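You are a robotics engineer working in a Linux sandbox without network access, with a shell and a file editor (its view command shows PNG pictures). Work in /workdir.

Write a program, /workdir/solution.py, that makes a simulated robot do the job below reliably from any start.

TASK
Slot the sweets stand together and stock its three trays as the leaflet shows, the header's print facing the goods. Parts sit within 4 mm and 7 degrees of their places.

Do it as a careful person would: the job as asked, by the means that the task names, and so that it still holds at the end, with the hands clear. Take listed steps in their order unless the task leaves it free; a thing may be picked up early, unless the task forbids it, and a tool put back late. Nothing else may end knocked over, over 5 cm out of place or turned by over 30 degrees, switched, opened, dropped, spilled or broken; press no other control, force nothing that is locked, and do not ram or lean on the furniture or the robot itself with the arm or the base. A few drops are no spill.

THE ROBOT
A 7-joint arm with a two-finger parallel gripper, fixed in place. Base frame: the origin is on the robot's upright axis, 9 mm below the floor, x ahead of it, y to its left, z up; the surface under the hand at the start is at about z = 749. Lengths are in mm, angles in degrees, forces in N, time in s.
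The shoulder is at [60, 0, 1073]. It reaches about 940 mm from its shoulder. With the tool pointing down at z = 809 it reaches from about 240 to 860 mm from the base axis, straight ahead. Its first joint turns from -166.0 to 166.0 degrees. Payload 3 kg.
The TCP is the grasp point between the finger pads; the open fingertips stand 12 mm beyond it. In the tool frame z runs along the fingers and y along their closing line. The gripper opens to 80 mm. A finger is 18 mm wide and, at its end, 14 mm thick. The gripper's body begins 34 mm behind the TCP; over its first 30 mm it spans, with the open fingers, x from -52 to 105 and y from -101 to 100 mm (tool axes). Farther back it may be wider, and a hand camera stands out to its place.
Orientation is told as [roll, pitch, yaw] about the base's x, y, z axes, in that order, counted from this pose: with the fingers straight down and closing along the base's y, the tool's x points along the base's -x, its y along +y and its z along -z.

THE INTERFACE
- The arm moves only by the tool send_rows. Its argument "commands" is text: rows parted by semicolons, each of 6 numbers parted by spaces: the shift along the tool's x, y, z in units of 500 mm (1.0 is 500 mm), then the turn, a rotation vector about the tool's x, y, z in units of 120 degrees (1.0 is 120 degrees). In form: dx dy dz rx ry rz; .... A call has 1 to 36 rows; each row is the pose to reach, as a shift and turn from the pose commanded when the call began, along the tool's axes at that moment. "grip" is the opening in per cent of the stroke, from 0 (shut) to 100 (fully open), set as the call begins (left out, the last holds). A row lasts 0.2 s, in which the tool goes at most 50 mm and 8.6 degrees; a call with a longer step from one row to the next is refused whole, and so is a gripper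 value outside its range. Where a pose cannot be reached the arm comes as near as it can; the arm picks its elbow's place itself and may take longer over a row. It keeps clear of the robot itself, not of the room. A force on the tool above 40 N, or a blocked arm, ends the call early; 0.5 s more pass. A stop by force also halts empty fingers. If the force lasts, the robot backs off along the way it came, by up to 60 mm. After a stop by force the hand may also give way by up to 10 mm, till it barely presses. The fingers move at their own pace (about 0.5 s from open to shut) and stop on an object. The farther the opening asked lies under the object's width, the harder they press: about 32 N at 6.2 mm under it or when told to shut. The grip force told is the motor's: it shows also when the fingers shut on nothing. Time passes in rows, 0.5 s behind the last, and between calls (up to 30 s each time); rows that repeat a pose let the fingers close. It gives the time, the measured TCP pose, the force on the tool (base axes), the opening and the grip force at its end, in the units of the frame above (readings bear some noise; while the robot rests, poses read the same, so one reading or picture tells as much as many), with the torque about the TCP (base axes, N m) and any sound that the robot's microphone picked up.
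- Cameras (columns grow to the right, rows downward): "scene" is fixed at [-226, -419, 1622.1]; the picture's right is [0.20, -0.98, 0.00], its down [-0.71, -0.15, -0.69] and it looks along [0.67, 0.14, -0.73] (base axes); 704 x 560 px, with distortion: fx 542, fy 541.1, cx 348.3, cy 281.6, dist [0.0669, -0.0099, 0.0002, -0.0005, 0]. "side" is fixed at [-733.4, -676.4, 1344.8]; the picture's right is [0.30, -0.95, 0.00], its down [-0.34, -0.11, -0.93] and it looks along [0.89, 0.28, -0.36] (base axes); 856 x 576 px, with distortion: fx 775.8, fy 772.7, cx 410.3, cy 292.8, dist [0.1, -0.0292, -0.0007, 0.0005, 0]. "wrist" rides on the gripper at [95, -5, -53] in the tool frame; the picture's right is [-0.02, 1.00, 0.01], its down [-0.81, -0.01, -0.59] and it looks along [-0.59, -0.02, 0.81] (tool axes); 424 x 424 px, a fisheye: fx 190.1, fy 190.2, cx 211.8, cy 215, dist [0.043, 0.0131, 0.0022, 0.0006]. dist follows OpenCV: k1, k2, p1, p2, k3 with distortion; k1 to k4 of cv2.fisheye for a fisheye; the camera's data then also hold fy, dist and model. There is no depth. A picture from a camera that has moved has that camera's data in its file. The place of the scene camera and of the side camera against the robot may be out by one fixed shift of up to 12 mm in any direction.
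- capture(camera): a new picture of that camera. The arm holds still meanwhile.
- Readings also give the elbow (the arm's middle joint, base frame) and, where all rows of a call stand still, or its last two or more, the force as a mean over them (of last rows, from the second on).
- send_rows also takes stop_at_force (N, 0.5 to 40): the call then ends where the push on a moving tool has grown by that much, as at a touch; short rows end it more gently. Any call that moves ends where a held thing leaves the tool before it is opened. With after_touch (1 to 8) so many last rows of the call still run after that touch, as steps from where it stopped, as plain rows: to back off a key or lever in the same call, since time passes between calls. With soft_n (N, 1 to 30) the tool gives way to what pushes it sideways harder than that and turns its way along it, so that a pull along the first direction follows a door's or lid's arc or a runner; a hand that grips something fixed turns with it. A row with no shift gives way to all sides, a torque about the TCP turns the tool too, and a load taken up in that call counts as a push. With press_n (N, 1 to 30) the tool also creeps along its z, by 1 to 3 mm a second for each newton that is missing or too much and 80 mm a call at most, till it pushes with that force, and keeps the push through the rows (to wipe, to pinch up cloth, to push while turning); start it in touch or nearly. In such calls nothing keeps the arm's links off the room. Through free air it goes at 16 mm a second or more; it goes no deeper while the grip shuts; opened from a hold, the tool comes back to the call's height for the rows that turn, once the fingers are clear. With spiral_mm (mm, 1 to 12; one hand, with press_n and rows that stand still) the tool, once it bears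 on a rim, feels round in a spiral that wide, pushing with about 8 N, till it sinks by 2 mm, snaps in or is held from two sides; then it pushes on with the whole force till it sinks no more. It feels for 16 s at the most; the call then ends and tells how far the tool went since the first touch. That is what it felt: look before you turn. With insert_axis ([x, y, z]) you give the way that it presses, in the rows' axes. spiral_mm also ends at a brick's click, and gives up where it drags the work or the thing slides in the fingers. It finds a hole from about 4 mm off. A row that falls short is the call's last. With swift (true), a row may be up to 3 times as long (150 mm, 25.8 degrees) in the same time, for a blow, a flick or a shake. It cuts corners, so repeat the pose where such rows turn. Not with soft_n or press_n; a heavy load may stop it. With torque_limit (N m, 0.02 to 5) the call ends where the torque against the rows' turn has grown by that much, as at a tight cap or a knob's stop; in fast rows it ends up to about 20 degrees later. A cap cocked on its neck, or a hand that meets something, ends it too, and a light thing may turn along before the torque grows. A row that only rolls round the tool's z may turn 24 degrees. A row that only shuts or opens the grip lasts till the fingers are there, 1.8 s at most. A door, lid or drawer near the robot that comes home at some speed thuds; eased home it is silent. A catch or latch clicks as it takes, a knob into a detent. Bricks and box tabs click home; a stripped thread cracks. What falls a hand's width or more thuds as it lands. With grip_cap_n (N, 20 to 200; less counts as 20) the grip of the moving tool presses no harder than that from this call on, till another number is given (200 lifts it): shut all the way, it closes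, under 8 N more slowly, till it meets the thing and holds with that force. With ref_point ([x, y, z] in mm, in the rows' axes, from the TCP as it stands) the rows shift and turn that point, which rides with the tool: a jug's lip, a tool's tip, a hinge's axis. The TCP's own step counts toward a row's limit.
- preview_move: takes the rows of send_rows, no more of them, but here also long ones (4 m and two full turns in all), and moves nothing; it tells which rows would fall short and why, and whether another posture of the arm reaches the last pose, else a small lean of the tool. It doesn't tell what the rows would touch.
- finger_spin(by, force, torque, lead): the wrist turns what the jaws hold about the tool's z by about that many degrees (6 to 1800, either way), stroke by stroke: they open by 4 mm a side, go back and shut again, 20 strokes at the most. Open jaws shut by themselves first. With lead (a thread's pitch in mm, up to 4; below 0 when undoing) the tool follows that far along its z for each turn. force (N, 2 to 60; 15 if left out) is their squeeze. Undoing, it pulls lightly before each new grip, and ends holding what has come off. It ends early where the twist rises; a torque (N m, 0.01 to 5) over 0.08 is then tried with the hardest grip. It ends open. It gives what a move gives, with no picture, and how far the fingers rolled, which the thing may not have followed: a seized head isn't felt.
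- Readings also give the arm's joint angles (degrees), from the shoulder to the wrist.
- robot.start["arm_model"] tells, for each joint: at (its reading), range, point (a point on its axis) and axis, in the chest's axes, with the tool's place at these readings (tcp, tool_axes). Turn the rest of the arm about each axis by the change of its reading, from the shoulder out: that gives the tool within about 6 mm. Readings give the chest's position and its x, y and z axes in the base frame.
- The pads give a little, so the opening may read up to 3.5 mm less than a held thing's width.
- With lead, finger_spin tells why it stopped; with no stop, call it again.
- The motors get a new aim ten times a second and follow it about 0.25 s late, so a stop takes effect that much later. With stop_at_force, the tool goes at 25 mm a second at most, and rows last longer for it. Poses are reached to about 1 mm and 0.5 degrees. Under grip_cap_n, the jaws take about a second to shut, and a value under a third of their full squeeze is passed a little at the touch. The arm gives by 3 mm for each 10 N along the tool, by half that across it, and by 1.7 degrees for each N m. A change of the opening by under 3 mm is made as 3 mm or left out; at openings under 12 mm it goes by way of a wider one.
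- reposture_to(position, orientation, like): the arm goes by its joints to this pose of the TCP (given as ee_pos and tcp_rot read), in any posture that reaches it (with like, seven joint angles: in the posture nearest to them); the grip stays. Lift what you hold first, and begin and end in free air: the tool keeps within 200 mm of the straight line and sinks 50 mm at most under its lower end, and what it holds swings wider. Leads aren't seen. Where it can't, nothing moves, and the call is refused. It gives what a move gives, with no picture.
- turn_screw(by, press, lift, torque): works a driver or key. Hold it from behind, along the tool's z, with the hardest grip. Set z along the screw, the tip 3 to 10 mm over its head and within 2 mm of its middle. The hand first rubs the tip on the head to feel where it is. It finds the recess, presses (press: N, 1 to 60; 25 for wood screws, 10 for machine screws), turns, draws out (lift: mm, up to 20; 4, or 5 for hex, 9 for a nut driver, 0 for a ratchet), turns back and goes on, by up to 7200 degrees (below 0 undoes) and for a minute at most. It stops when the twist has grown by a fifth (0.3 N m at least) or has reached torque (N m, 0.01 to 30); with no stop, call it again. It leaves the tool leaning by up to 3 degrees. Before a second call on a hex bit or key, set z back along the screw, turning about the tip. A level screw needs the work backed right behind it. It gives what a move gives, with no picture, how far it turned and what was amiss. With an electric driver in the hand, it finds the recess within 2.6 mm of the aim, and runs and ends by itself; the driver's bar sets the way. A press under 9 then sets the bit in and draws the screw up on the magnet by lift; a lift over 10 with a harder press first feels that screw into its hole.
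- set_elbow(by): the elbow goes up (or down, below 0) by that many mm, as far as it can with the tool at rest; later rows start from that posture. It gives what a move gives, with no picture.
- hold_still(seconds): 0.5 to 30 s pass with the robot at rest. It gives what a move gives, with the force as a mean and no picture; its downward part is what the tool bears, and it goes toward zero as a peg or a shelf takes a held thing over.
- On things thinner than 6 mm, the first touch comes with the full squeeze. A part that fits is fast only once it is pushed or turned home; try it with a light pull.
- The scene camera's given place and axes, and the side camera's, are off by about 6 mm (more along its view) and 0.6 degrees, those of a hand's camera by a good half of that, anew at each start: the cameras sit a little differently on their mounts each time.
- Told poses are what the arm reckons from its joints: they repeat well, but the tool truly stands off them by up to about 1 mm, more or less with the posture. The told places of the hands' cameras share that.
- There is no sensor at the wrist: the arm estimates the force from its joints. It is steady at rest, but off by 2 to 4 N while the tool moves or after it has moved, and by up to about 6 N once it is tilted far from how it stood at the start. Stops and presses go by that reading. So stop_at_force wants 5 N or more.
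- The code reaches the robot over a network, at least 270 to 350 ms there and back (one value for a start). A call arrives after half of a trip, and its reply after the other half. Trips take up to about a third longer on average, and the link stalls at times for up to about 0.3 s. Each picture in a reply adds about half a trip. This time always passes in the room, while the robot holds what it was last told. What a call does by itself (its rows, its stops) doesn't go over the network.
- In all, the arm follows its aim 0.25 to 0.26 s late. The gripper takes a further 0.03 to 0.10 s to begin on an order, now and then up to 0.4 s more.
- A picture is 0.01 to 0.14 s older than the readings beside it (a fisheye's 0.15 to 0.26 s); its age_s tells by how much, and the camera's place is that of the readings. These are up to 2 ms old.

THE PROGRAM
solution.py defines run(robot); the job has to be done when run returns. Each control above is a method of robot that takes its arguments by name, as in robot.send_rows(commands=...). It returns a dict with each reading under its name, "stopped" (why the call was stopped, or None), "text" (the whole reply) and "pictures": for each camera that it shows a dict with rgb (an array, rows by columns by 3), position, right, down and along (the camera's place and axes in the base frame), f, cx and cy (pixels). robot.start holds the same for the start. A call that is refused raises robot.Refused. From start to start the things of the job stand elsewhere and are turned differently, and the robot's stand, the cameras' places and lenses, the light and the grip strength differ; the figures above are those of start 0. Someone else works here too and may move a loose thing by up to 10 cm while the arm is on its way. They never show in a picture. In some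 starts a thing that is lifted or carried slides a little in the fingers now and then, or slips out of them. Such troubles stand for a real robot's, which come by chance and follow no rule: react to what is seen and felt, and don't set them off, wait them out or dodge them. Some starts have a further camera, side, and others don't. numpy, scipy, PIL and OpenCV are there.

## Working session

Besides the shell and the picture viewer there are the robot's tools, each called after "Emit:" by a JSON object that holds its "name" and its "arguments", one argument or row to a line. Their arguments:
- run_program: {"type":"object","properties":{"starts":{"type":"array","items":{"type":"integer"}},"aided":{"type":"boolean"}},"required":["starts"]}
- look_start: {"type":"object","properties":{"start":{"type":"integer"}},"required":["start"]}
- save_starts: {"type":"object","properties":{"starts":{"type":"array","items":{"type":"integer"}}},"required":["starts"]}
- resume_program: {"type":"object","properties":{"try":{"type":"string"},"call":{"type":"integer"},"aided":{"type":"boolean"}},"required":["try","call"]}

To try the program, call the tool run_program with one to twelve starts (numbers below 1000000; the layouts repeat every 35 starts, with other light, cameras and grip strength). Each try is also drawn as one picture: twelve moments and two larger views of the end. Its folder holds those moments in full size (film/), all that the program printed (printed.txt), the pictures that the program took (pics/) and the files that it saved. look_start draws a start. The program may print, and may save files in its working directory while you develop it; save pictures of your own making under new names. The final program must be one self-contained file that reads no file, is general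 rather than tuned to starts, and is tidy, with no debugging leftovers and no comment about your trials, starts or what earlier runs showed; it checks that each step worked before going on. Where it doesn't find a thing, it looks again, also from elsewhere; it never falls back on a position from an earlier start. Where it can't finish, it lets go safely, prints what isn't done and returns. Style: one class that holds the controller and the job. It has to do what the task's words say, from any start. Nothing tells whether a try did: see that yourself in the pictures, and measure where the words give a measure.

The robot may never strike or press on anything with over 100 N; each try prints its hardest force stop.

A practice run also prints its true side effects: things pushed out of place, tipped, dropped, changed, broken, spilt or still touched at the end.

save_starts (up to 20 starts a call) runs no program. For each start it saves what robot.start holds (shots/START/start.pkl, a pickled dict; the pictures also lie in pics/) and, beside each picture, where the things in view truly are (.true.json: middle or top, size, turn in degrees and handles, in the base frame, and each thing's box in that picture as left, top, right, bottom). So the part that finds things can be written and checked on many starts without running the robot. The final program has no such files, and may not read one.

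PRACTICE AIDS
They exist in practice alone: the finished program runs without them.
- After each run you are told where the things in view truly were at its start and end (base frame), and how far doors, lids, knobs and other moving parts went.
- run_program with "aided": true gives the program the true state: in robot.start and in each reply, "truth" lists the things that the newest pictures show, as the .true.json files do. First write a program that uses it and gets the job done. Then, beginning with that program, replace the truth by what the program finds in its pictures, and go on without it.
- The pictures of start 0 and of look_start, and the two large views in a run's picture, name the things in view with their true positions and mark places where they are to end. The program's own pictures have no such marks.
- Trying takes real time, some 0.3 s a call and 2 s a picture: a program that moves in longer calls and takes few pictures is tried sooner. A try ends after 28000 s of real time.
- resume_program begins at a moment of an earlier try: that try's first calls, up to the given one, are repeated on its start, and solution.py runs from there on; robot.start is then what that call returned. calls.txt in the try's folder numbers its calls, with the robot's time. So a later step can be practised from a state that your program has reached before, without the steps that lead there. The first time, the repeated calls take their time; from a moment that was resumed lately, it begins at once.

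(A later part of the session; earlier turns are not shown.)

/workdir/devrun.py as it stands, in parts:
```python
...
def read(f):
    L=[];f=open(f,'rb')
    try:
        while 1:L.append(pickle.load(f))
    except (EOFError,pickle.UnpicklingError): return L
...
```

```bash
cd /workdir && sed -n 1,300p src/f_handle.py
```

```text
    # -------------------------------------------------------------------------------- planning

    def access(self, reliefs, pose, width, plays, drop=0.0):
        """The cheapest way to have the hand round a part at a tool pose: its cost, the fingers'
        opening and how far above the pose the hand has to stay. The hand comes from straight
        above, so its fingers have to be nearly level with each other."""
        slant = abs(pose[2, 1])
        strain = max(self.strain(pose), self.strain(shift(z=HOVER + 20) @ pose)) + 20 * slant if slant < 0.35 else np.inf
        strain += sum(15 * (norm(amount(inv(other) @ pose)) < 20) for other in self.thwarted)
        ways = [(np.inf, 0, 0)]
        for play in plays if strain < np.inf else ():
            opening = np.clip(width + play, 12.5, STROKE)
            points = self.bulk(pose, opening)
            rise = max(0, self.overlap(reliefs[0], points))
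            if rise <= drop:
                tight = sum(3 * (self.overlap(relief, points) - relief.margin > rise) for relief in reliefs[1:])
                ways.append((strain + tight + rise / 2 + 16 / play, opening, rise))
        return min(ways)

    def plan(self, part, goal, start=None):
        """The best way to hold a part both where it is and at a goal, or None. The fingertips may
        graze what a fallen part lies on."""
        how = HANDLING[part.shape]
        start = part.pose if start is None else start
        graze, drop = 2 * (not upright(start)), max(how.drop, 2 * (not upright(goal)))
        reliefs = [self.relief(margin, part) for margin in (1, 3, 7)]
        best = None
        for way in sorted(how.holds, key=lambda way: way.cost):
            bound = (best.cost if best else np.inf) - way.cost
            pose, width = self.offset(*way.place) @ way.pose, way.width * self.scale
            if bound < 3:
                break
            (taking, opening, _), first = min(
                (self.access(reliefs, start @ turn(a * Z) @ pose, width, (18, 12, 6), graze), a) for a in how.twins)
            if taking >= bound:
                continue
            (putting, release, rise), last = min(
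                (self.access(reliefs, goal @ turn(a * Z) @ pose, width, (10, 5), drop), a) for a in how.twins)
            if taking + putting < bound:
                best = Record(part=part, cost=way.cost + taking + putting, hold=turn(first * Z) @ pose, width=width,
                              twin=turn((last - first) * Z), opening=opening, release=release, rise=rise,
                              start=start, goal=goal, seat=None)
        return best

    def presses(self, reliefs, places):
        """The tool poses in which shut fingers can press on one of the places, the best first."""
        ways = [(way.cost + self.access(reliefs, shift(z=2) @ place @ way.pose, 0, [12])[0], place @ way.pose)
                for place in places for way in PRESSES]
        return [pose for cost, pose in sorted(ways, key=lambda one: one[0]) if cost < np.inf]

    # -------------------------------------------------------------------------------- handling

    def feel(self, goal):
        """Goes slowly to a pose unless the arm touches something; one stop by force may be noise."""
        arrived = self.slide(self.stepped(goal), step=5, stop_at_force=9)
        if not arrived and "blocked" not in self.reading["text"]:
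            arrived = self.slide(self.stepped(goal), step=5, stop_at_force=9)
        if not arrived:
            self.thwarted.append(goal)
        return arrived

    def pick(self, plan):
        """Looks from above whether a part and its neighbours are still there, and grasps it."""
        part = plan.part
        self.set_fingers(plan.opening)
        grasp = part.pose @ plan.hold
        high = self.overlap(self.relief(TRAVEL_MARGIN, floor=GOODS_HEIGHT), self.bulk(grasp, plan.opening))
        for height in (high, HOVER) if high > HOVER + 25 else (max(high, HOVER),):
            above = self.posed(self.within_reach(self.stance(shift(z=height) @ part.pose @ plan.hold)))
            if height < high:
                self.slide(above)
            else:
                self.travel(above)
            view = self.look()
            if (self.strays([view], part.pose[:3, 3], 160)
                    or self.refit([part], [view], HANDLING[part.shape].rest) < 0.5
                    or norm((part.pose @ plan.hold - grasp)[:3, 3]) > 6):
                raise Setback(f"things have moved round the {part.name}")
        self.grasp(plan)

    def grasp(self, plan):
        part = plan.part
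        if not self.feel(part.pose @ plan.hold):
            raise Setback(f"something is in the way of the {part.name}")
        self.set_fingers(0, grip_cap_n=HANDLING[part.shape].squeeze)
        print("   width", self.reading["width"], round(plan.width, 1), self.reading["finger_force"])
        if abs(self.reading["width"] - plan.width) > min(4, plan.width / 2):
            self.set_fingers(plan.opening)
            raise Setback(f"the fingers missed the {part.name}")
        slip = amount(inv(self.tool) @ part.pose @ plan.hold) * [1, 0, 1, 0, 1, 0]
        self.held, self.grip, self.task = part, motion(slip) @ inv(plan.hold), plan
        plan.start, part.pose, part.seat = part.pose, self.tool @ self.grip, None

    def sight_held(self, view):
        """Fits the held part: close to how it was gripped, unless it has plainly slid since."""
        part = self.held
        frame = shift(*self.tool[:3, 3]) @ turn((heading(self.tool[:3, 1]) - 90) * Z)
        gripped = part.pose = self.tool @ self.grip
        firm, = self.fit([[part]], [view], (0.3, 0.25, 0.5 if part.shape is BOARD else 0.05, 0.1, 0.2, 0.1), (3, 2, 2), frame)
        best, pose = firm + HANDLING[part.shape].doubt, part.pose
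        for angle in (0, 2.5, -2.5, 5, -5, 8, -8):
            part.pose = about(frame, turn(angle * Y)) @ gripped
            quality, = self.fit([[part]], [view], (0, 0.25, 4, 0.1, 4, 0.1), WIDE, frame)
            if quality > best:
                best, pose, self.grip = quality, part.pose, inv(self.tool) @ part.pose
        part.pose = pose

    def holds_tray(self):
        return self.held is not None and self.held.name in TRAYS

    def fit_stand(self, views):
        """Fits the stand. A held tray hides most of it, so it then counts as turned only if that is plain."""
        stand = self.stand()
        if not self.showing(stand, views, 60):
            return
        if self.holds_tray():
            firm, = self.fit([stand], views, (0.4, 0.4, 0.3, 0, 0, 0), NEAR)
            poses = [part.pose for part in stand]
            free, = self.fit([stand], views, (1, 1, 0.3, 0, 0, 0.5), NEAR)
            if free < firm + 0.06:
                set_poses(stand, poses)
            found = max(firm, free) > 0.55
        else:
            found = any(self.fit([stand], views, (3, 3, 0.3, 0, 0, 1), reaches)[0] > least
                        for reaches, least in ((NEAR, 0.75), (WIDE, 0.5)))
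        if not found:
            raise Setback("the stand has moved")

    def sight(self, support):
        """Sees in one picture where the held part is and where it is to go."""
        view = self.look()
        self.sight_held(view)
        self.fit_stand([view])
        if support.shape not in (BASE, BOARD):
            self.fit([[support]], [view], HANDLING[support.shape].play, (3, 2, 2))

    def release(self, opening):
        self.held = None
        self.set_fingers(opening)
        self.slide(shift(z=HOVER) @ self.tool, step=8)

    def support(self, model, place):
        """The part of the stand that bears a part at a place on the base."""
        return min((part for part in self.stand() if part.shape is BEARERS[model]),
                   key=lambda part: norm(part.seat[:3, 3] - place))

    @staticmethod
    def lopsided(plan):
        """Whether the header is held too near one end to push the other end on."""
        return plan.part.shape is HEADER and abs(plan.hold[1, 3]) > 45

    def entries(self, plan):
        """The held part's gates, with the parts that they lead into, and its tipped pose on the
        base. The end of a tray or of the header that is away from the camera goes first, unless
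        the hand is near the other one."""
        how, seat = HANDLING[plan.part.shape], plan.seat
        flip = turn(180 * Z * (plan.hold[1, 3] < 0 if self.lopsided(plan) else plan.hold[1, 0] > 0.5))
        entries = []
        for gate in how.gates:
            point = carried(flip, gate.point) * self.scale
            place = carried(self.offset(z=gate.rim) @ seat @ plan.twin, point)
            support = self.support(plan.part.shape, place)
            entries.append(Record(gate=gate, point=point, support=support, nudges=iter(gate.nudges),
                                  rim=carried(inv(support.seat), place)))
        return entries, seat @ plan.twin @ about(flip, turn(how.tip))

    def gap(self, entry):
        """The way from a gate's point on the held part to its rim."""
        return carried(entry.support.pose, entry.rim) - carried(self.held.pose, entry.point)

    def passed(self, entry):
        return self.gap(entry)[2] > entry.gate.depth / 2

    def enter(self, entry, tipped):
        """One try to pass a gate. The arm gives where the part meets the rim; it is then lifted again."""
        part, axes = self.held, self.base.pose[:2, :2]
        nudge = next(entry.nudges, None)
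        if nudge is None:
            self.thwarted.append(self.base.pose @ self.task.seat @ self.task.twin @ self.task.hold)
            raise Setback(f"the {part.name} does not go in")
        point = carried(inv(self.tool) @ part.pose, entry.point)
        goal = self.tool if tipped is None else self.base.pose @ tipped @ inv(part.pose) @ self.tool
        target = carried(entry.support.pose, entry.rim) + [*axes @ nudge, 2.5]
        above = self.stepped(shift(*target - carried(goal, point)) @ goal, point, (axes / entry.gate.slack).T,
                             0.01 if tipped is None else (0.5, 0.5, 0.3))
        stroke = entry.gate.depth + 2.5
        path = [about(self.base.pose, shift(*way)) @ above for way in [*entry.gate.sway, -stroke * Z]]
        arrived = self.slide(above, above, *path, step=2.1, stop_at_force=2 * entry.gate.depth)
        print("   gate", entry.gate.point[1:], nudge.round(1), self.passed(entry), (-self.gap(entry) @ self.base.pose[:3, :3]).round(1), "stop" if self.reading["stopped"] else self.reading["ft_force"][2])
        if not self.passed(entry):
            self.slide(shift(z=stroke + 1 if arrived else round(self.gap(entry)[2] + 4)) @ self.tool)

    def thread(self, plan, count=None):
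        """Takes the held part through its gates, or through the first so many."""
        entries, tipped = self.entries(plan)
        due = entries[:count]
        while not all(map(self.passed, due)):
            self.sight(entries[0].support)
            entry = next((entry for entry in due if not self.passed(entry)), due[-1])
            self.enter(entry, None if entry in entries[1:][-1:] else tipped)

    def regrip(self, plan):
        """Takes the header anew by its middle, if it can. Its tight notches keep it up meanwhile."""
        self.sight_held(self.look())
        better = self.plan(plan.part, self.base.pose @ plan.seat)
        if better is None or self.lopsided(better):
            return plan
        better.seat = plan.seat
        self.release(better.opening)
        self.travel(shift(z=HOVER) @ plan.part.pose @ better.hold)
        self.grasp(better)
        return better

    def insert(self, plan):
        """Takes the held part to its seat, through one gate after the other, and lets go."""
        part, seat = plan.part, plan.seat
        entries, tipped = self.entries(plan)
        rim = entries[0].gate.rim * self.scale + 2.1 * norm(HANDLING[part.shape].tip)

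        def over(height):
            return shift(z=height) @ self.base.pose @ tipped @ inv(part.pose) @ self.tool

        ahead = about(self.base.pose, shift(0 if part.name in GOODS else -8))
        points = carried(self.sized(ahead @ self.base.pose @ tipped), skin(part.shape.boxes, 4))
        high = max(rim + 8, self.overlap(self.relief(6, part), points)) + 12
        self.travel(ahead @ over(high))
        self.sight(entries[0].support)
        self.slide(self.stepped(over(high)))
        if not self.feel(over(rim + 4)):
            raise Setback(f"something is in the place of the {part.name}")
        if self.lopsided(plan):
            self.thread(plan, 2)
            plan = self.regrip(plan)
        self.thread(plan)

        level = self.base.pose @ seat @ plan.twin
        level[:2, 3] = part.pose[:2, 3]
        height = plan.rise + 2 if plan.rise else -1.5 if part.name in GOODS else -3
        for force in (10, 22):
            goal = shift(z=height) @ level @ inv(part.pose) @ self.tool
            if len(entries) == 1:
                goal = shift(z=round((goal - self.tool)[2, 3])) @ self.tool
            if (self.slide(self.stepped(goal, (inv(self.tool) @ part.pose)[:3, 3]), step=2, stop_at_force=force)
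                    or (part.pose - level)[2, 3] < plan.rise + 1):
                break
        print("   off", amount(about(inv(self.base.pose @ seat), part.pose @ inv(self.base.pose @ seat @ plan.twin))).round(1), self.reading["ft_force"])
        if (part.pose - level)[2, 3] > max(height + 1.5, 3):
            self.sight_held(self.look())
            ends = carried(self.sized(part.pose), part.shape.size * [[0.5, 0.5, 0], [-0.5, -0.5, 0]])
            low, high = np.sort(ends[:, 2] - level[2, 3]) / (entries[-1].gate.rim * self.scale)
            print("   ends", (ends[:, 2] - level[2, 3]).round(1))
            if low > 0.5 if part.shape is BOARD else high > 0.75:
                raise Setback(f"the {part.name} has caught on the rim")
        self.release(plan.release)
        part.pose, part.seat = level @ inv(plan.twin), seat
        if part.shape is BOARD:
            self.press_home(part)
        if part.name in GOODS and self.open_steps():
            self.check_seats([part], [self.look()])
            if part.seat is seat:
                return
            part.pose, part.seat = self.base.pose @ seat, seat
        self.inspect()
        self.straighten()
        if part.seat is None:
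            raise Setback(f"the {part.name} does not sit right")

    def press_home(self, board):
        """Presses with shut fingers on a board's front tab, which the tight slot holds back."""
        reliefs = [self.relief(margin) for margin in (1, 7, 14)]
        for pose in self.presses(reliefs, [board.pose @ self.offset(-68, 0, 40)])[:1]:
            self.travel(shift(z=30) @ pose)
            self.set_fingers(0)
            self.slide(shift(z=-6) @ pose, step=3, stop_at_force=25)
            print("   press", self.stance(pose).round(), (self.tool - pose)[:3, 3].round(1), self.reading["ft_force"])
            self.slide(shift(z=30) @ pose, step=3)

    def check_seats(self, parts, views):
        """Fits parts of the stand in and over their seats; those that are not in them lose their seat."""
        self.fit_stand(views)
        bearers = [BEARERS[part.shape] for part in self.stand()[1:]]
        for part in parts:
            seated = self.fit_seated(part, views)
            if part.shape in bearers:
                continue
            fits = [(seated + 0.1, part.pose), self.fit_askew(part, views)]
            quality, part.pose = max(fits, key=lambda one: one[0])
            error = carried(inv(self.base.pose @ part.seat), part.pose[:3, 3])
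            print("   sits", part.name, np.round([f[0] for f in fits], 2), error.round(1), (tilt(part.pose[:3, 2]) @ self.base.pose[:3, :3]).round(1)[:2])
            highest = abs(error[2]) + abs(part.pose[2, :2]) @ part.shape.size[:2] / 2
            if quality < 0.55 or norm(error[:2]) > 7 or highest > 3.5 + 2.5 * (part.name in GOODS) or norm(tilt(part.pose[:3, 2])) > 5:
                part.seat = None
            else:
                part.pose = fits[0][1]

    def inspect(self):
        """Looks at the stand from above each of its sides and checks all that is in it."""
        views = []
        for y in SIDES:
```

```bash
cd /workdir && sed -n 300,600p src/f_handle.py
```

```text
        for y in SIDES:
            target = carried(self.sized(self.base.pose), [20, 0.8 * y, 90])
            twist = self.stance(shift(*target - self.base.pose[:3, 3]) @ self.base.pose @ FINGERS_DOWN)[5]
            views.append(self.look_from(self.vantage(target, 270, np.clip(twist, -90, 180))))
        self.fit_stand(views)
        self.fit([[self.base]], views, ON_TABLE, (3, 2, 2))
        self.check_seats(self.stand()[1:], views)
        for part in self.stand():
            if part.shape is HEADER and self.print_side(views, part) < -0.3:
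                part.pose, part.seat = part.pose @ turn(180 * Z), None

    def straighten(self):
        """The boards have play in the base, so they may lean. Draws them upright: one by one while
        they are bare, and later by the header."""
        frame = self.stand()[1:]
        bare = all(part.shape is BOARD for part in frame)
        for part in 2 * [part for part in frame if bare or part.shape is HEADER]:
            seat, plan = part.seat, self.plan(part, part.pose)
            if seat is None or plan is None:
                continue
            lean = ((inv(self.base.pose) @ part.pose - seat) @ plan.hold)[1, 3]
            if abs(lean) > 1.8:
                print("   leant", round(lean, 1))
                self.pick(plan)
                part.seat = seat
                self.slide(self.stepped(about(self.base.pose, shift(y=-lean)) @ self.tool), step=1, stop_at_force=15)
                self.release(plan.opening)
                part.pose = self.base.pose @ seat
                self.inspect()

    def set_down(self, plan):
        """Puts the held part on the table."""
        def over(height):
            return shift(z=plan.rise + height) @ plan.goal @ plan.twin @ inv(self.held.pose) @ self.tool

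        self.travel(over(20))
        self.sight_held(self.look())
        self.slide(over(15), over(-3), step=2, stop_at_force=8)
        self.release(plan.release)
        plan.part.pose = plan.goal @ plan.twin

    def room(self, places, part):
        """How much room a part would have at places on the table. The hand needs more of it at the
        leaflet, at the stand and in all that lies behind the stand."""
        def ground(parts):
            return np.vstack([carried(self.sized(p.pose), skin(p.shape.boxes, 15)) - self.shoulder for p in parts])[:, :2]

        places = places - self.shoulder[:2]
        tall = np.vstack([factor * ground([self.base, self.leaflet]) for factor in (1, 1.3, 1.6)])
        return np.minimum(cKDTree(ground(p for p in self.parts if p is not part)).query(places)[0],
                          cKDTree(tall).query(places)[0] - 80)

    def free_spots(self, part):
        """Upright poses on the table with room round them."""
        grid = self.shoulder[:2] + [radius * turn(bearing * Z)[:2, 0]
                                    for radius in range(380, 720, 20) for bearing in range(-120, 120, 2)]
        grid = grid[self.area.find_simplex(grid) >= 0]
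        room = self.room(grid, part).clip(None, part.shape.size.max() / 2 + 90)
        order = np.argsort(norm(grid - part.pose[:2, 3], axis=1) / 30 - room)
        return [shift(*grid[k], self.table) @ turn(yaw * Z) for k in order[:12:4] for yaw in range(0, 180, 30)]

    def move_aside(self, part, goal=None):
        """Stands a part on a free spot, and on one from which it can be taken to its goal, if given.
        What lies so that the hand cannot stand it up is first laid down another way round."""
        spots = self.free_spots(part) if self.plan(part, part.pose) else []
        stages = [(spot, goal) for spot in spots]
        if part.name in GOODS + BOARDS and not upright(part.pose):
            fall = max((pose @ turn(a * Z) for pose, _ in falls(part.shape) for a in (0, 180)),
                       key=lambda pose: pose[2, :3] @ part.pose[2, :3])
            stages += [(spot @ turn(a * Z) @ self.scaled(fall), spot @ turn(heading(fall[:2, 1]) * Z - 90 * Z))
                       for spot in spots for a in (0, 180)]
        relief, points = self.relief(5, part), skin(part.shape.boxes, 8)
        for spot, after in stages:
            if (self.overlap(relief, carried(self.sized(spot), points)) < relief.margin + 1
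                    and (after is None or self.plan(part, after, spot)) and (plan := self.plan(part, spot))):
                self.pick(plan)
                self.set_down(plan)
                return True
        return False

    def draw_out(self, part):
        """Draws fallen goods that the hand cannot get round toward the open, with its fingertips on them."""
        points = carried(self.sized(part.pose), skin(part.shape.boxes, 6))
        top = shift(*points.mean(0)[:2], points[:, 2].max()) @ turn(heading(part.pose[:3, 2]) * Z)
        reliefs = [self.relief(margin, part) for margin in (1, 3, 7)]
        draws = []
        for pose, angle in itertools.product(self.presses(reliefs, [top @ shift(x) for x in (0, 18, -18)])[:24:3],
                                             range(0, 360, 20)):
            for length in range(10, 300, 10):
                way = shift(*length * (top @ turn(angle * Z))[:3, 0])
                if (self.overlap(reliefs[0], carried(way, points)) > 8 and length > 10
                        or self.access(reliefs[:1], way @ pose, 0, [12])[0] == np.inf
                        or self.area.find_simplex((way @ top)[:2, 3]) < 0):
                    break
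                rolling = part.shape.round * abs(np.sin(np.radians(angle)))
                draws += [(length * (0.1 + rolling), pose, way)] * (length > 20)
        if draws:
            room = self.room(np.array([(way @ top)[:2, 3] for *_, way in draws]), part).clip(None, 60)
            _, pose, way = draws[np.argmax(room - [cost for cost, *_ in draws])]
            print("   out", self.stance(pose).round(), way[:2, 3].round(), room.max().round())
            self.set_fingers(0)
            self.travel(shift(z=20) @ pose)
            self.slide(shift(z=-2) @ pose, step=2, stop_at_force=12)
            self.slide(way @ shift(z=-1.5) @ pose, step=5, stop_at_force=20)
            self.slide(shift(z=HOVER) @ self.tool, step=8)
            self.parts.remove(part)
            self.take_stock(self.tool[:3, 3])
        return bool(draws)

    def effort(self, group, change):
        """What it would cost to put up the stand if the rack were moved."""
        known, total = self.parts, 0
        moved = [new_part(part.name, change @ part.pose) for part in group]
        self.parts = [part for part in known if part not in group] + moved
        for name, seat in self.open_frame():
            plans = [] if name in LOOSE or total > HOPELESS else self.plans(name, seat)
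            total += 0 if name in LOOSE else plans[0].cost if plans else HOPELESS
            self.parts.remove(plans[0].part if plans else self.spare(name)[0])
            self.parts.append(new_part(name, self.base.pose @ seat, seat))
        self.parts = known
        return total

    def draw_rack(self):
        """Draws the rack by one of its parts, if a part in it is hard to reach. It stays near its place."""
        group = self.group_of(self.rack)
        centre = shift(*self.rack_place[:3, 3])
        inward = heading(self.shoulder - centre[:3, 3])
        plans = [plan for part in group[1:] if (plan := self.plan(part, part.pose))]
        bound, best = self.effort(group, np.eye(4)) - 22, None
        print("   effort", round(bound + 22))
        for (pull, aside), angle in itertools.product(
                [(0, 0), (20, 0), (38, 0), (38, 45), (38, -45)], (0, -11, 11, -22, 22)):
            change = (shift(*pull * turn((inward + aside) * Z)[:3, 0]) @ about(centre, turn(angle * Z))
                      @ self.rack_place @ inv(self.rack.pose))
            cost = pull / 8 + abs(angle) / 4
            if plans and cost + 20 < bound and not any(
                    self.clash(new_part(part.name, change @ part.pose), other, -8)
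                    for part in group for other in self.parts if other not in group):
                cost += self.effort(group, change)
                if cost < bound:
                    bound, best = cost, change
        if best is not None:
            print("   draw", amount(inv(centre) @ best @ centre).round(), round(bound))
            plan = min(plans, key=lambda plan: plan.cost)
            self.pick(plan)
            poses = [best @ part.pose for part in group]
            self.feel(shift(z=2) @ best @ self.tool)
            self.release(plan.opening)
            set_poses(group, poses)
            self.take_stock(self.rack.pose[:3, 3])
        return best is not None

    # --------------------------------------------------------------------------------- the job

    def list_steps(self):
        """The leaflet's steps; each has the names and seats of the parts that it adds."""
        self.steps = [[("side board", self.offset(0, y, SLOT_FLOOR)) for y in SIDES[::-1]]]
        self.steps += [[(tier.tray, self.offset(tier.x, 0, SLOT_FLOOR + tier.z))] for tier in TIERS]
        self.steps += [[("header", self.offset(POST, 0, SLOT_FLOOR + 130))]]
        self.steps += [[(name, self.offset(tier.x, y, SLOT_FLOOR + tier.z + POCKET_FLOOR))
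                        for name, y in zip(stock, tier.pockets)] for tier, stock in zip(TIERS, self.stock)]

    def open_steps(self):
        steps = [[(name, seat) for name, seat in step if not any(part.seat is seat for part in self.parts)]
                 for step in self.steps]
        return [step for step in steps if step]

    def open_frame(self):
        """The open seats of the stand's own parts."""
        return [(name, seat) for step in self.open_steps() for name, seat in step if name not in GOODS]

    def spare(self, name):
        return [part for part in self.parts if part.name == name and part.seat is None]

    def plans(self, name, seat):
        """The ways to fill a seat, the best first."""
        plans = [plan for part in self.spare(name) if (plan := self.plan(part, self.base.pose @ seat))]
        return sorted(plans, key=lambda plan: plan.cost)

    def clear_surroundings(self):
        """Moves those goods away that the hand could not get at once the stand is up."""
        coming = [new_part(name, self.base.pose @ seat) for name, seat in self.open_frame()]
        for part in [part for part in self.parts if coming and part.name in GOODS]:
            if part not in self.moved_aside and norm((part.pose - self.base.pose)[:2, 3]) < 400:
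                known, self.parts = self.parts, [self.leaflet, *self.stand(), *coming]
                plan = self.plan(part, part.pose)
                self.parts = known
                if (plan is None or plan.cost > 26) and self.move_aside(part):
                    self.moved_aside.append(part)

    def add_part(self, step):
        """Puts in one of the parts of a step, or makes it possible to."""
        for name, seat in step:
            for plan in self.plans(name, seat)[:1]:
                plan.seat = seat
                self.pick(plan)
                self.slide(shift(z=25) @ self.tool, step=6)
                self.insert(plan)
                return
        for name, seat in step:
            if any(self.move_aside(part, self.base.pose @ seat) for part in self.spare(name)
                   if name != "header" and part not in self.group_of(self.rack)):
                return
        if step[0][0] not in LOOSE and self.draw_rack():
            return
        wanted = [part for name, _ in step for part in self.spare(name)]
        beside = [(norm((part.pose - other.pose)[:2, 3]) - other.shape.size[1] / 2, part)
                  for other in wanted for name in set(LOOSE) for part in self.spare(name) if part not in wanted]
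        if not (any(far < 130 and self.move_aside(part) for far, part in sorted(beside, key=lambda one: one[0]))
                or any(self.draw_out(part) for part in wanted if not upright(part.pose) and part.pose[2, 3] < self.table + 40)):
            raise Setback(f"cannot get hold of the {step[0][0]}")

    def recover(self):
        """Finds things again after a setback, and puts down what the hand still holds. A tray is
        put down first, as it is in the camera's way."""
        place, part = self.tool[:3, 3], self.held
        self.slide(shift(z=25) @ self.tool, step=4)
        if self.holds_tray():
            self.put_back()
        self.take_stock(place)
        if self.held and self.task.seat is None:
            self.set_down(self.task)
        elif part and part.name in SLOTTED:
            self.insert(self.task)
        elif part:
            self.put_back()
            self.inspect()
            self.straighten()

    def put_back(self):
        """Puts what the hand holds back where it was. Trays and goods that did not stand on the
        table go to a free spot."""
        if self.held:
            plan = self.task
            plan.goal, plan.twin, plan.release, plan.rise = plan.start, np.eye(4), plan.opening, 0
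            if self.held.name in LOOSE and plan.start[2, 3] > self.table + 3:
                reliefs = [self.relief(1, self.held)]
                plan.goal = min((spot @ turn(a * Z) for spot in self.free_spots(self.held) for a in (0, 180)),
                                key=lambda spot: self.access(reliefs, spot @ plan.hold, plan.width, [10]))
            self.set_down(plan)

    def advance(self):
        """Does the next piece of the job."""
        if not self.steps:
            self.survey()
        if self.missing(SLOTTED):
            raise Setback("cannot find the " + " and the ".join(self.missing(SLOTTED)))
        if len(self.group_of(self.rack)) == 4:
            self.draw_rack()
        self.clear_surroundings()
        self.add_part(self.open_steps()[:self.passed_over + 1][-1])

    def build(self):
        """Goes on till all is in its place. When many tries in a row have brought nothing, it passes
        on to the next tray's goods, or gives up if the stand itself is not done."""
        most, tries, work = 0, 0, self.advance
        while (self.open_steps() or not self.steps) and tries < 10:
            try:
                work()
                work = self.advance
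            except (Setback, self.robot.Refused) as setback:
                print(f"Setback: {setback}")
                work = self.recover if self.steps else self.advance
            most, tries = (len(self.stand()), 0) if len(self.stand()) > most else (most, tries + 1)
            if tries == 10 and len(self.open_steps()) > self.passed_over + 1 and not self.open_frame():
                self.passed_over, tries = self.passed_over + 1, 0

    def leave(self):
        """Empties the hand and takes it clear of the work."""
        for work in (self.put_back, lambda: self.held and self.release(self.task.opening),
                     lambda: self.travel(self.rest_pose())):
            with contextlib.suppress(Setback, self.robot.Refused):
                work()

    def run(self):
        try:
            self.build()
        finally:
            self.leave()
            left = [name for step in self.open_steps() for name, _ in step] if self.steps else ["everything"]
            print("Not done: " + ", ".join(left) if left else "The stand is built and stocked.")


def run(robot):
    SweetsStand(robot).run()
```

```bash
cd /workdir && cat devrun.py stub_full.py stub_res.py stub_drop3.py hd.sh rep.sh ed.py; cat fin.py
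```

```text
"""dev harness: logs the calls, traces the fits, keeps checkpoints"""
import sys,pickle,time,traceback,copy,glob,os
sys.path.insert(0,'/workdir')
import numpy as np,cv2,sol
np.set_printoptions(suppress=True)
from sol import *
import warnings;warnings.filterwarnings('ignore',message='Gimbal')
def show(T): return np.r_[T[:3,3],Rotation.from_matrix(T[:3,:3]).as_euler('xyz',degrees=True)].round(1).tolist()
def strip(r):
    r=dict(r)
    if r.get('pictures'): r['pictures']={k:{**v,'rgb':cv2.imencode('.png',np.asarray(v['rgb']))[1]} for k,v in r['pictures'].items()}
    return r
def dress(r):
    r=dict(r)
    if r.get('pictures'): r['pictures']={k:{**v,'rgb':cv2.imdecode(v['rgb'],1)} for k,v in r['pictures'].items()}
    return r
class Log:
    def __init__(s,r): s.r=r;s.start=r.start;s.Refused=r.Refused;s.f=open('log.pkl','wb');s.n=0;pickle.dump(('start',{},strip(r.start)),s.f)
    def __getattr__(s,m):
        def call(**k):
            o=getattr(s.r,m)(**k);s.n+=1;pickle.dump((m,k,strip(o)),s.f);s.f.flush()
            if m not in('capture','set_elbow') and (o['stopped'] and k.get('stop_at_force')!=10 or 'out of reach' in o['text'] or 'sound' in o['text'] or 'spiral_mm' in k):
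                print('  !%d'%s.n,o['ft_force'],[l.replace('the force on the tool changed by as much as was asked','F').split('; the commanded')[0] for l in o['text'].split('\n') if l.split(':')[0] not in KNOWN])
            return o
        return call
KNOWN={'t','ee_pos','tcp_rot','ft_force','ft_torque','width','finger_force','joint angles','elbow','chest position','chest axes',"joints allow a turn about the tool's z of"}
def read(f):
    L=[];f=open(f,'rb')
    try:
        while 1:L.append(pickle.load(f))
    except (EOFError,pickle.UnpicklingError): return L
class End(BaseException):pass
class Replay:
    class Refused(Exception):pass
    def __init__(s,d,n=0): s.L=read(d+'/log.pkl');s.start=dress(s.L[0][2]);s.n=n
    def __getattr__(s,m):
        def call(**k):
            s.n+=1
            if s.n>=len(s.L): raise End
            if m=='capture':
                while s.L[s.n][0]!=m: s.S.reading=s.L[s.n][2];s.n+=1
            elif s.L[s.n][0]=='capture': s.n-=1;return s.S.reading
            return dress(s.L[s.n][2])
        return call
ALL=dict(SHAPES,base=BASE,rack=RACK,leaflet=LEAFLET)
class P(pickle.Pickler):
    def persistent_id(s,o):
        for k,v in ALL.items():
            if o is v: return k
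        for k,v in enumerate(TIERS):
            if o is v: return k
class U(pickle.Unpickler):
    def persistent_load(s,k): return TIERS[k] if isinstance(k,int) else ALL[k]
import io
def freeze(o): b=io.BytesIO();P(b).dump(o);return b.getvalue()
def thaw(b): return U(io.BytesIO(b)).load()
class Dev(SweetsStand):
    quiet=True;store=None
    def state(s): return freeze({k:({a:b for a,b in v.items() if a!='pictures'} if k=='reading' else v) for k,v in s.__dict__.items() if k not in('robot','store')})
    def look(s,*a,**k):
        v=super().look(*a,**k);v.n=s.robot.n
        if s.store: pickle.dump(('look',v.n,s.state()),s.store);s.store.flush()
        return v
    def mark(s,name):
        print('== %s @%d t=%.0f cpu=%.0f'%(name,s.robot.n,s.reading['t'],time.process_time()))
        if s.store: pickle.dump(('mark',s.robot.n,s.state()),s.store);s.store.flush()
    def survey(s):
        super().survey();s.quiet=False;s.mark('surveyed')
    def add_part(s,step):
        s.mark(step[0][0]);super().add_part(step)
    def grasp(s,p):
        T=p.part.pose@p.hold
        print('   plan',p.part.name,'cost %.1f open %d/%d rise %.1f'%(p.cost,p.opening-p.width,p.release-p.width,p.rise),show(p.hold@FINGERS_DOWN),s.stance(T).round().tolist());super().grasp(p)
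    def sight_held(s,v):
        g=s.grip;super().sight_held(v)
        if s.grip is not g: print('   SLID',v.n,amount(s.grip@inv(g)).round(1).tolist())
    def move_aside(s,p,*a):
        o=super().move_aside(p,*a);print('ASIDE',p.name,o);return o
    def unwind(s): print('UNWIND',s.reading['joint angles']);super().unwind()
    def strays(s,*a):
        g=super().strays(*a)
        if g: print('GONE',[(x[0].name,x[0].pose[:2,3].round().tolist()) for x in g],s.robot.n)
        return g
    def find_loose(s,*a):
        n=len(s.parts);o=super().find_loose(*a)
        if s.area: print('FOUND',o,[(p.name,show(p.pose)) for p in s.parts[n:]])
        return o
    def fit(s,groups,views,*a,**k):
        old=[g[0].pose for g in groups];q=super().fit(groups,views,*a,**k)
        if not s.quiet and sys._getframe(1).f_code.co_name in('fit_stand','sight','pick') and (min(q)<.7 or norm((old[0]-groups[0][0].pose)[:3,3])>1.5):
            print('   fit',sys._getframe(1).f_code.co_name,[v.n for v in views][-3:],'; '.join('%s q%.2f %s'%(g[0].name,x,amount(inv(o)@g[0].pose).round(1).tolist()) for g,o,x in zip(groups,old,q)))
        return q
def blank(robot,st):
    S=Dev.__new__(Dev);S.__init__(Record(start=pickle.load(open('/workdir/shots/0/start.pkl','rb'))));S.__dict__.update(thaw(st));S.robot=robot
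    if S.rack and S.rack_place is None: S.rack_place=S.rack.pose
    return S
def at(d,n):
    """offline: the state just before picture n, and that picture"""
    d=glob.glob('/workdir/runs/'+d+'*')[0]
    if d not in CACHE: CACHE[d]=(read(d+'/states.pkl'),Replay(d))
    st,r=CACHE[d];k,n,b=[x for x in st if x[0]=='look' and x[1]>=n][0]
    r.n=n-1;S=blank(r,b);r.S=S;S.quiet=True;return S,S.look(**r.L[n][1])
CACHE={}
def begin(robot,resume=None):
    r=Log(robot)
    if resume:
        S=blank(r,[x for x in read('/workdir/runs/%s/states.pkl'%resume[0]) if x[0]=='mark' and x[1]==resume[1]][0][2])
        if 'ee_pos' in robot.start: S.reading=robot.start
    else: S=Dev(r)
    S.store=open('states.pkl','wb');return S
import sys; sys.path.insert(0,'/workdir')
from devrun import *
def run(robot):
    S=begin(robot)
    sys.stdout=open('out.txt','w',buffering=1)
    try:
        S.run();S.mark('END')
    except Exception: print('FAILED',traceback.format_exc()[-900:])
import sys; sys.path.insert(0,'/workdir')
from devrun import *
MORE=1
CASES=[('041_start11',249),('030_start186',210),('026_start31',254),('026_start32',179),('030_start219',211),('041_start14',217),('022_start16',166)]
def run(robot):
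    r=robot.start
    def far(c):
        o=read('/workdir/runs/%s/log.pkl'%c[0])[c[1]][2]
        w=lambda r:np.array(r['ee_pos'] if 'ee_pos' in r else r['pictures']['wrist']['position'])
        return norm(w(o)-w(r))
    S=begin(robot,min(CASES,key=far))
    sys.stdout=open('out.txt','w',buffering=1);S.quiet=False
    n=len(S.stand())+MORE;adv=Dev.advance
    def advance(s):
        if len(s.stand())>=n: raise End
        adv(s)
    Dev.advance=advance
    try: S.build()
    except End: pass
    except Exception: print('FAILED',traceback.format_exc()[-900:])
    S.mark('END')
"""whole job, letting a tray and three goods go on their way, to practise picking them up again"""
import sys; sys.path.insert(0,'/workdir')
from devrun import *
def run(robot):
    S=begin(robot)
    sys.stdout=open('out.txt','w',buffering=1)
    rng=np.random.default_rng(int(abs(robot.start['ee_pos'][1])*10)+7)
    when={int(rng.integers(a,b)) for a,b in [(3,6),(7,12),(12,17),(17,21)]}
    ins=Dev.insert
    def insert(s,plan):
        if len(s.stand()) in when:
            when.remove(len(s.stand()))
            over,_=s.route(shift(z=60)@s.base.pose@plan.seat@plan.twin@plan.hold)
            k=max(1,int(len(over)*rng.uniform(.2,1)));s.slide(*over[:k],step=45);print('LET GO',plan.part.name,k,len(over),show(inv(s.base.pose)@plan.part.pose)[:3])
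            s.held=None;s.set_fingers(plan.width+14);s.parts.remove(plan.part);raise Setback('let go')
        ins(s,plan)
    Dev.insert=insert
    try: S.run();S.mark('END')
    except Exception: print('FAILED',traceback.format_exc()[-900:])
for d in "$@"; do for f in runs/$d*/out.txt; do echo "# $f"; grep -v -E "stopped in row.*: F'|sits .*tray|width" $f | cut -c1-130; done; done
# brief report of a batch
for d in runs/$1_start*; do echo "## $d steps $(grep -c '^== ' $d/out.txt) misses $(grep -c 'gate.*False' $d/out.txt) $(grep -E "= END|Not done|stocked" $d/out.txt)"
grep -E "Setback|GONE|FOUND .*\[.+\]|ends|leant|ASIDE|draw|Error|Refused|sound|reach$2" $d/out.txt | cut -c1-170 | uniq -c | head -${3:-14}; done
def edit(p,*pairs):
    """(old,new) or ((from,upto),new)"""
    p='/workdir/'+p;s=open(p).read()
    for a,b in pairs:
        if isinstance(a,tuple):
            i=s.index(a[0]);j=s.index(a[1],i) if a[1] else len(s);s=s[:i]+b+s[j:]
        else:
            assert a in s,(p,a);s=s.replace(a,b)
    open(p,'w').write(s)
import glob,re,sys
for a in sys.argv[1:]:
  for d in sorted(glob.glob('runs/%s*/out.txt'%a)):
    S=[l for l in open(d) if l.startswith('   sits')];R=[]
    for l in S:
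        g=[[float(x) for x in s.split()] for s in re.findall(r'\[([^\]]*)\]',l)];R.append((l.split()[1][:3],g[1][0],g[1][1],g[2][0]))
    F=R[-20:]
    print(d[5:-8],'lean',' '.join('%.1f'%r[3] for r in R if r[0]=='sid'),'|',' '.join('%s %.1f'%(r[0],r[2]) for r in F if r[0] in('hea','bro')),'goods %.1f'%max((r[1]**2+r[2]**2)**.5 for r in F if r[0] not in('hea','bro')))
```

```bash
cd /workdir && cat off.py t27.py; ls runs | tail -30; sh hd.sh 045 | cut -c1-200 | head -80
```

```text
from devrun import *
from common import tile,truth
def overlay(S,view,parts=None,f=2,crop=None,gain=1):
    im=cv2.resize(np.asarray(view.lens['rgb'])[...,::-1],None,fx=f,fy=f,interpolation=cv2.INTER_CUBIC)
    im=np.clip(im*float(gain),0,255).astype(np.uint8)
    for p in (S.parts if parts is None else parts):
        P,_=S.edges(view,p,S.parts)
        for x,y in np.round((S.pixels(view,P)+.5)*f-.5).astype(int): im[y,x]=(0,255,0) if p is not S.held else (255,255,0)
    if crop: im=im[crop[1]*f:crop[3]*f,crop[0]*f:crop[2]*f].copy()
    cv2.putText(im,str(view.n),(0,15),0,.6,(0,255,255),2)
    return im
def save(ims,n): cv2.imwrite('/workdir/v/a.png',tile(ims,n))
def looks(d):
    at(d,0);return [x[1] for x in CACHE[glob.glob('/workdir/runs/'+d+'*')[0]][0] if x[0]=='look']
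def peaks(S,v,part,a,b,w,th=6):
    """edge positions along a line a..b in the part's frame, averaged over +-w"""
    a,b=np.array(a,float),np.array(b,float);n=int(norm(b-a)*20);L=np.linspace(a,b,n);P=L[None]+np.linspace(-1,1,9)[:,None,None]*np.array(w)
    p=sample(v.rgb,S.pixels(v,carried(S.sized(part.pose),P)),cv2.INTER_CUBIC).mean(0)
    from scipy.ndimage import gaussian_filter1d as G;from scipy.signal import find_peaks
    g=norm(G(p,3,axis=0,order=1),axis=1)*20;k=find_peaks(g,height=th*3,distance=14)[0];ax=abs(b-a).argmax()
    return L[k,ax].round(2).tolist()
def zoom(d,n,f=5,w=55):
    S,v=at(d,n);c=S.pixels(v,S.held.pose[None,:3,3])[0].astype(int).clip(w,424-w)
    return overlay(S,v,f=f,crop=(c[0]-w,c[1]-w,c[0]+w,c[1]+w),gain=1.2)
def why(S,p,pose,sel=lambda w:True,play=6):
    R=S.relief(1,p);how=HANDLING[p.shape]
    for w in how.holds:
        for a in list(how.twins)[:2]:
            if not sel(w): continue
            T=pose@turn(a*Z)@S.offset(*w.place)@w.pose;P=S.bulk(T,max(12.5,w.width*S.scale+play))
            c,r=(P[:,:2]+ROOM+.5).astype(int).T;o=R.heights[r,c]-P[:,2]+S.table+1;k=o.argmax()
            print('     ',a,show(w.pose@FINGERS_DOWN)[2:],'strain %.1f'%S.strain(T),S.stance(T).round()[[0,3,4,5]],'lift %.1f'%o[k],carried(inv(T),P[k]).round())
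def track(d,names=('board','tray')):
    """changes of the true places during an aided run"""
    L=read(glob.glob('/workdir/runs/'+d+'*')[0]+'/log.pkl');seen=set()
    for n,(m,k,o) in enumerate(L):
        for t in o.get('truth') or []:
            key=(t['name'],tuple(t['centre']),t['yaw'],t['tilt'],tuple(t['foot_top_z']))
            if key not in seen and any(x in t['name'] for x in names):
                seen.add(key)
                if n>30: print(n,*key)
def log(d): at(d,0);return CACHE[glob.glob('/workdir/runs/'+d+'*')[0]][1].L
def calls(d,a,b):
    for n,(m,k,o) in list(enumerate(log(d)))[a:b]:
        print(n,m[:4],{x:y for x,y in k.items() if x not in('commands','camera')},*([] if m=='capture' else [o['ee_pos'],o['tcp_rot'],o['ft_force'],o['width'],(o['stopped'] or '')[:30]]))
def true(d,n,name): return [(t['centre'],t['yaw'],t['tilt']) for t in log(d)[n][2].get('truth',[]) if name in t['name']]
from off import *
def end(d):
    d=glob.glob('/workdir/runs/'+d+'*')[0];st=[x for x in read(d+'/states.pkl') if x[0]=='mark'][-1]
    return blank(Record(n=st[1]),st[2])
if __name__=='__main__':
  for d in sys.argv[1:]:
    S=end(d)
    for p in S.spare('side board'):
        if p in S.group_of(S.rack): continue
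        seat=S.open_steps()[0][0][1];t=time.time()
        print(d,S.robot.n,'axes z',p.pose[2,:3].round(2),'r',S.stance(p.pose)[:1].round(),'h',(S.centre(p)[2]-S.table).round())
        a=S.plan(p,p.pose);b=S.plan(p,S.base.pose@seat)
        for x in (a,b): print('   ',x and (round(x.cost),show(x.hold@FINGERS_DOWN),S.stance(p.pose@x.hold).round()))
        if not a: why(S,p,p.pose,lambda w:abs((p.pose@w.pose)[2,1])<.5 and (p.pose@w.pose)[2,2]<-.5)
        S.pick=lambda pl:print('    aside',round(pl.cost),show(pl.hold@FINGERS_DOWN),show(pl.goal));S.set_down=lambda p:None
        S.move_aside(p,S.base.pose@seat);print('   %.0fs'%(time.time()-t))
033_start218
034_start16
034_start17
034_start20
034_start28
035_start17
035_start20
035_start23
036_start18
036_start19
036_start25
036_start26
037_start20
037_start23
037_start3
037_start8
038_start3
039_start23
040_start20
041_start11
041_start14
041_start2
041_start21
041_start27
041_start5
042_start11
043_start11
044_start11
045_start31
046_start14
# runs/045_start31/out.txt
== header @0 t=583 cpu=2
   plan header cost 20.8 open 18/10 rise 0.0 [0.0, -59.9, 90.8, 0.0, -20.0, 90.0] [827.0, 25.0, -235.0, 14.0, -14.0, 47.0]
   gate [122   0] [0. 0.] True [-0.  -0.9 -4.9] 1.1
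   gate [-122    0] [0. 0.] True [-0.2 -0.  -6.7] 4.9
   plan header cost 3.5 open 18/10 rise 0.0 [0.0, 29.9, 90.8, 0.0, 0.0, 90.0] [687.0, 15.0, -65.0, 2.0, -1.0, 74.0]
   SLID 24 [-0.0, 0.3, 13.3, -0.0, -2.0, -0.1]
   gate [122  25] [0. 0.] True [ 0.7 -1.3 -6.1] 0.6
   SLID 27 [-0.3, -0.0, 3.3, -0.1, -3.0, 0.1]
   gate [-122   25] [0. 0.] True [ 0.2  0.1 -4.1] -0.3
   gate [122  25] [0.  1.2] True [-0.4  1.9 -4.5] 1.7
   SLID 33 [-0.2, -0.2, 2.6, 0.2, -3.8, -0.2]
   gate [122  25] [ 0.  -1.2] False [ 1.4 -0.7 -1.6] 10.8
   SLID 37 [0.2, 0.1, 0.1, 0.3, -6.6, -0.0]
   gate [122  25] [0.7 0. ] True [ 1.6  0.2 -4.2] 3.1
   SLID 40 [0.5, 0.1, -1.0, 0.2, -6.1, -0.0]
   gate [122  25] [-0.7  0. ] True [-0.7  0.  -4.1] 0.3
   SLID 43 [-0.9, 0.2, 3.5, -0.1, -4.3, 0.2]
   gate [122  25] [0.  2.4] True [-0.2  2.  -6.2] 2.4
   SLID 46 [-0.6, 0.0, -0.7, 0.0, -0.9, 0.1]
   gate [-122   25] [0.  1.2] True [-0.5  2.1 -4.4] 0.1
   off [-0.5  0.1 -1.4 -0.5 -0.2 -0.2] [-0.4, 0.7, 3.1]
   sits header [1.05 0.51] [0.3 1.  0. ] [ 0.  -0.5]
   print 0.41 0.0
== END @57 t=729 cpu=14
```

```bash
cd /workdir && cat > t31.py <<'E'
import glob,re
for d in sorted(glob.glob('runs/0[2-4]*/out.txt')):
    t=open(d).read()
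    for blk in re.split(r'^== ',t,flags=re.M):
        if blk.startswith('header') and 'plan header' in blk:
            m=re.findall(r'plan header cost (\S+).*?\[(.*?)\] \[(.*?)\]',blk)
            g=''.join({'122   0':'a','-122    0':'b','122  25':'c','-122   25':'d'}[a].upper() if r=='True' else {'122   0':'a','-122    0':'b','122  25':'c','-122   25':'d'}[a] if a else '~' for a,r in re.findall(r'gate \[([-\d ]+)\] \[.*?\] (True|False)|SLID',blk) if a in('122   0','-122    0','122  25','-122   25',''))
            h=[float(x) for x in m[0][1].split(',')];st=[float(x) for x in m[0][2].split(',')]
            print(d[5:-8].ljust(13),'y%4d lean%4d yaw%4d r%d'%(h[1],h[4],h[5],st[0]),g,re.findall('Setback: (.*)',blk)[:2])
E
python3 t31.py
```

```text
022_start16   y  28 lean   0 yaw  90 r791 ABc~cccccccccccccccccCCCABC~D ['the header does not go in']
022_start17   y  56 lean   0 yaw  90 r786 ABCD []
022_start18   y -27 lean   0 yaw -90 r742 ~ABc~ccccccccccCD []
022_start19   y  28 lean   0 yaw -90 r782 ABC~CD []
022_start20   y   0 lean   0 yaw -90 r790 ~ABCD []
022_start21   y -28 lean   0 yaw -90 r705 ABCD []
022_start22   y -28 lean   0 yaw -90 r666 AB~BCD []
022_start23   y   0 lean   0 yaw -90 r770  ['things have moved round the header']
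022_start23   y   0 lean   0 yaw -90 r769 ~ABccccccccccccCD []
022_start24   y  88 lean   0 yaw  90 r796 ~~ABCD []
022_start25   y -29 lean   0 yaw -90 r724 ~A~B~C~Cdd~C~CD []
024_start16   y  28 lean   0 yaw  90 r791 AB~C~CD []
025_start18   y -27 lean   0 yaw -90 r742 A~BCD []
026_start26   y  56 lean -20 yaw -90 r823 AB~C~CD []
026_start27   y  27 lean -12 yaw -90 r806 ~AB~CD []
026_start28   y  28 lean   0 yaw  90 r793 ~ABCD []
026_start29   y  59 lean -20 yaw -90 r812  []
026_start29   y  59 lean   0 yaw  90 r795 ABCCD []
026_start30   y  58 lean   0 yaw  90 r786  ['things have moved round the header']
026_start30   y  29 lean   0 yaw  90 r789 AB~CD []
026_start31   y -59 lean -20 yaw  90 r828 AB~C~C~C~C~C~D []
026_start32   y  59 lean -12 yaw -90 r816 AB~C~C~CD []
026_start33   y   0 lean -12 yaw -90 r811 ~AB~C~C~D []
026_start34   y  83 lean  10 yaw  90 r798  ['things have moved round the header']
026_start34   y  83 lean   0 yaw  90 r796 ~A~Bccccccccc~cccccccccc~cCD []
030_start185  y  55 lean -12 yaw -90 r825 ABC~C~C~C~C~C~D []
030_start186  y  88 lean -12 yaw -90 r810 AB~C~CC~CD []
030_start187  y -28 lean   0 yaw -90 r773  ['the header slipped out', 'cannot find the header']
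030_start187  y   0 lean   0 yaw -90 r759  ['things have moved round the header']
030_start187  y -28 lean   0 yaw -90 r572  ['things have moved round the header', 'cannot find the header']
030_start188  y -28 lean   0 yaw -90 r776 ~ABCD []
030_start189  y  29 lean   0 yaw  90 r764 ~ABC~Cd~dD []
030_start190  y  55 lean -12 yaw -90 r818 AB~C~C~D []
030_start210  y  57 lean   0 yaw  90 r788 ~ABCD []
030_start218  y   0 lean   0 yaw -90 r776 ~ABCdD []
030_start219  y  89 lean   0 yaw  90 r789 ABCD []
036_start18   y -27 lean   0 yaw -90 r742  []
036_start19   y  28 lean   0 yaw -90 r782  []
036_start25   y -29 lean   0 yaw -90 r724  []
036_start26   y  56 lean -20 yaw -90 r824  []
041_start11   y  88 lean -12 yaw -90 r811 AB~C~C~C~C~C~A~B~A~B~c~aaaa~aaaaaaaaaaa~aaa~~a~b~aaaaaaaaaaaaaaaaaaaa~B~B~BC~~~~~~~ ['the header does not go in', 'the header does not go in']
041_start14   y  29 lean   0 yaw  90 r766 ~ABc~c~C~C~CD []
041_start2    y -28 lean   0 yaw -90 r702 ABCD []
041_start21   y -28 lean   0 yaw -90 r705  ['the header slipped out']
041_start21   y -28 lean   0 yaw -90 r705 ABCD []
041_start27   y  27 lean -12 yaw -90 r805 ~ABCd~CD []
041_start5    y -28 lean   0 yaw -90 r736 ABCD ['things have moved round the header']
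042_start11   y  88 lean -12 yaw -90 r811  []
043_start11   y  88 lean -12 yaw -90 r811  []
044_start11   y  88 lean -12 yaw -90 r811 AB~cc~CCC~DCdddd~C~CD ['the header does not sit right']
044_start11   y  29 lean   0 yaw  90 r720 ~ABCDABCD ['the header has caught on the rim']
045_start31   y -59 lean -20 yaw  90 r827 AB~C~DC~c~C~C~C~D []
046_start14   y  29 lean   0 yaw  90 r763 AB~BCD []
```

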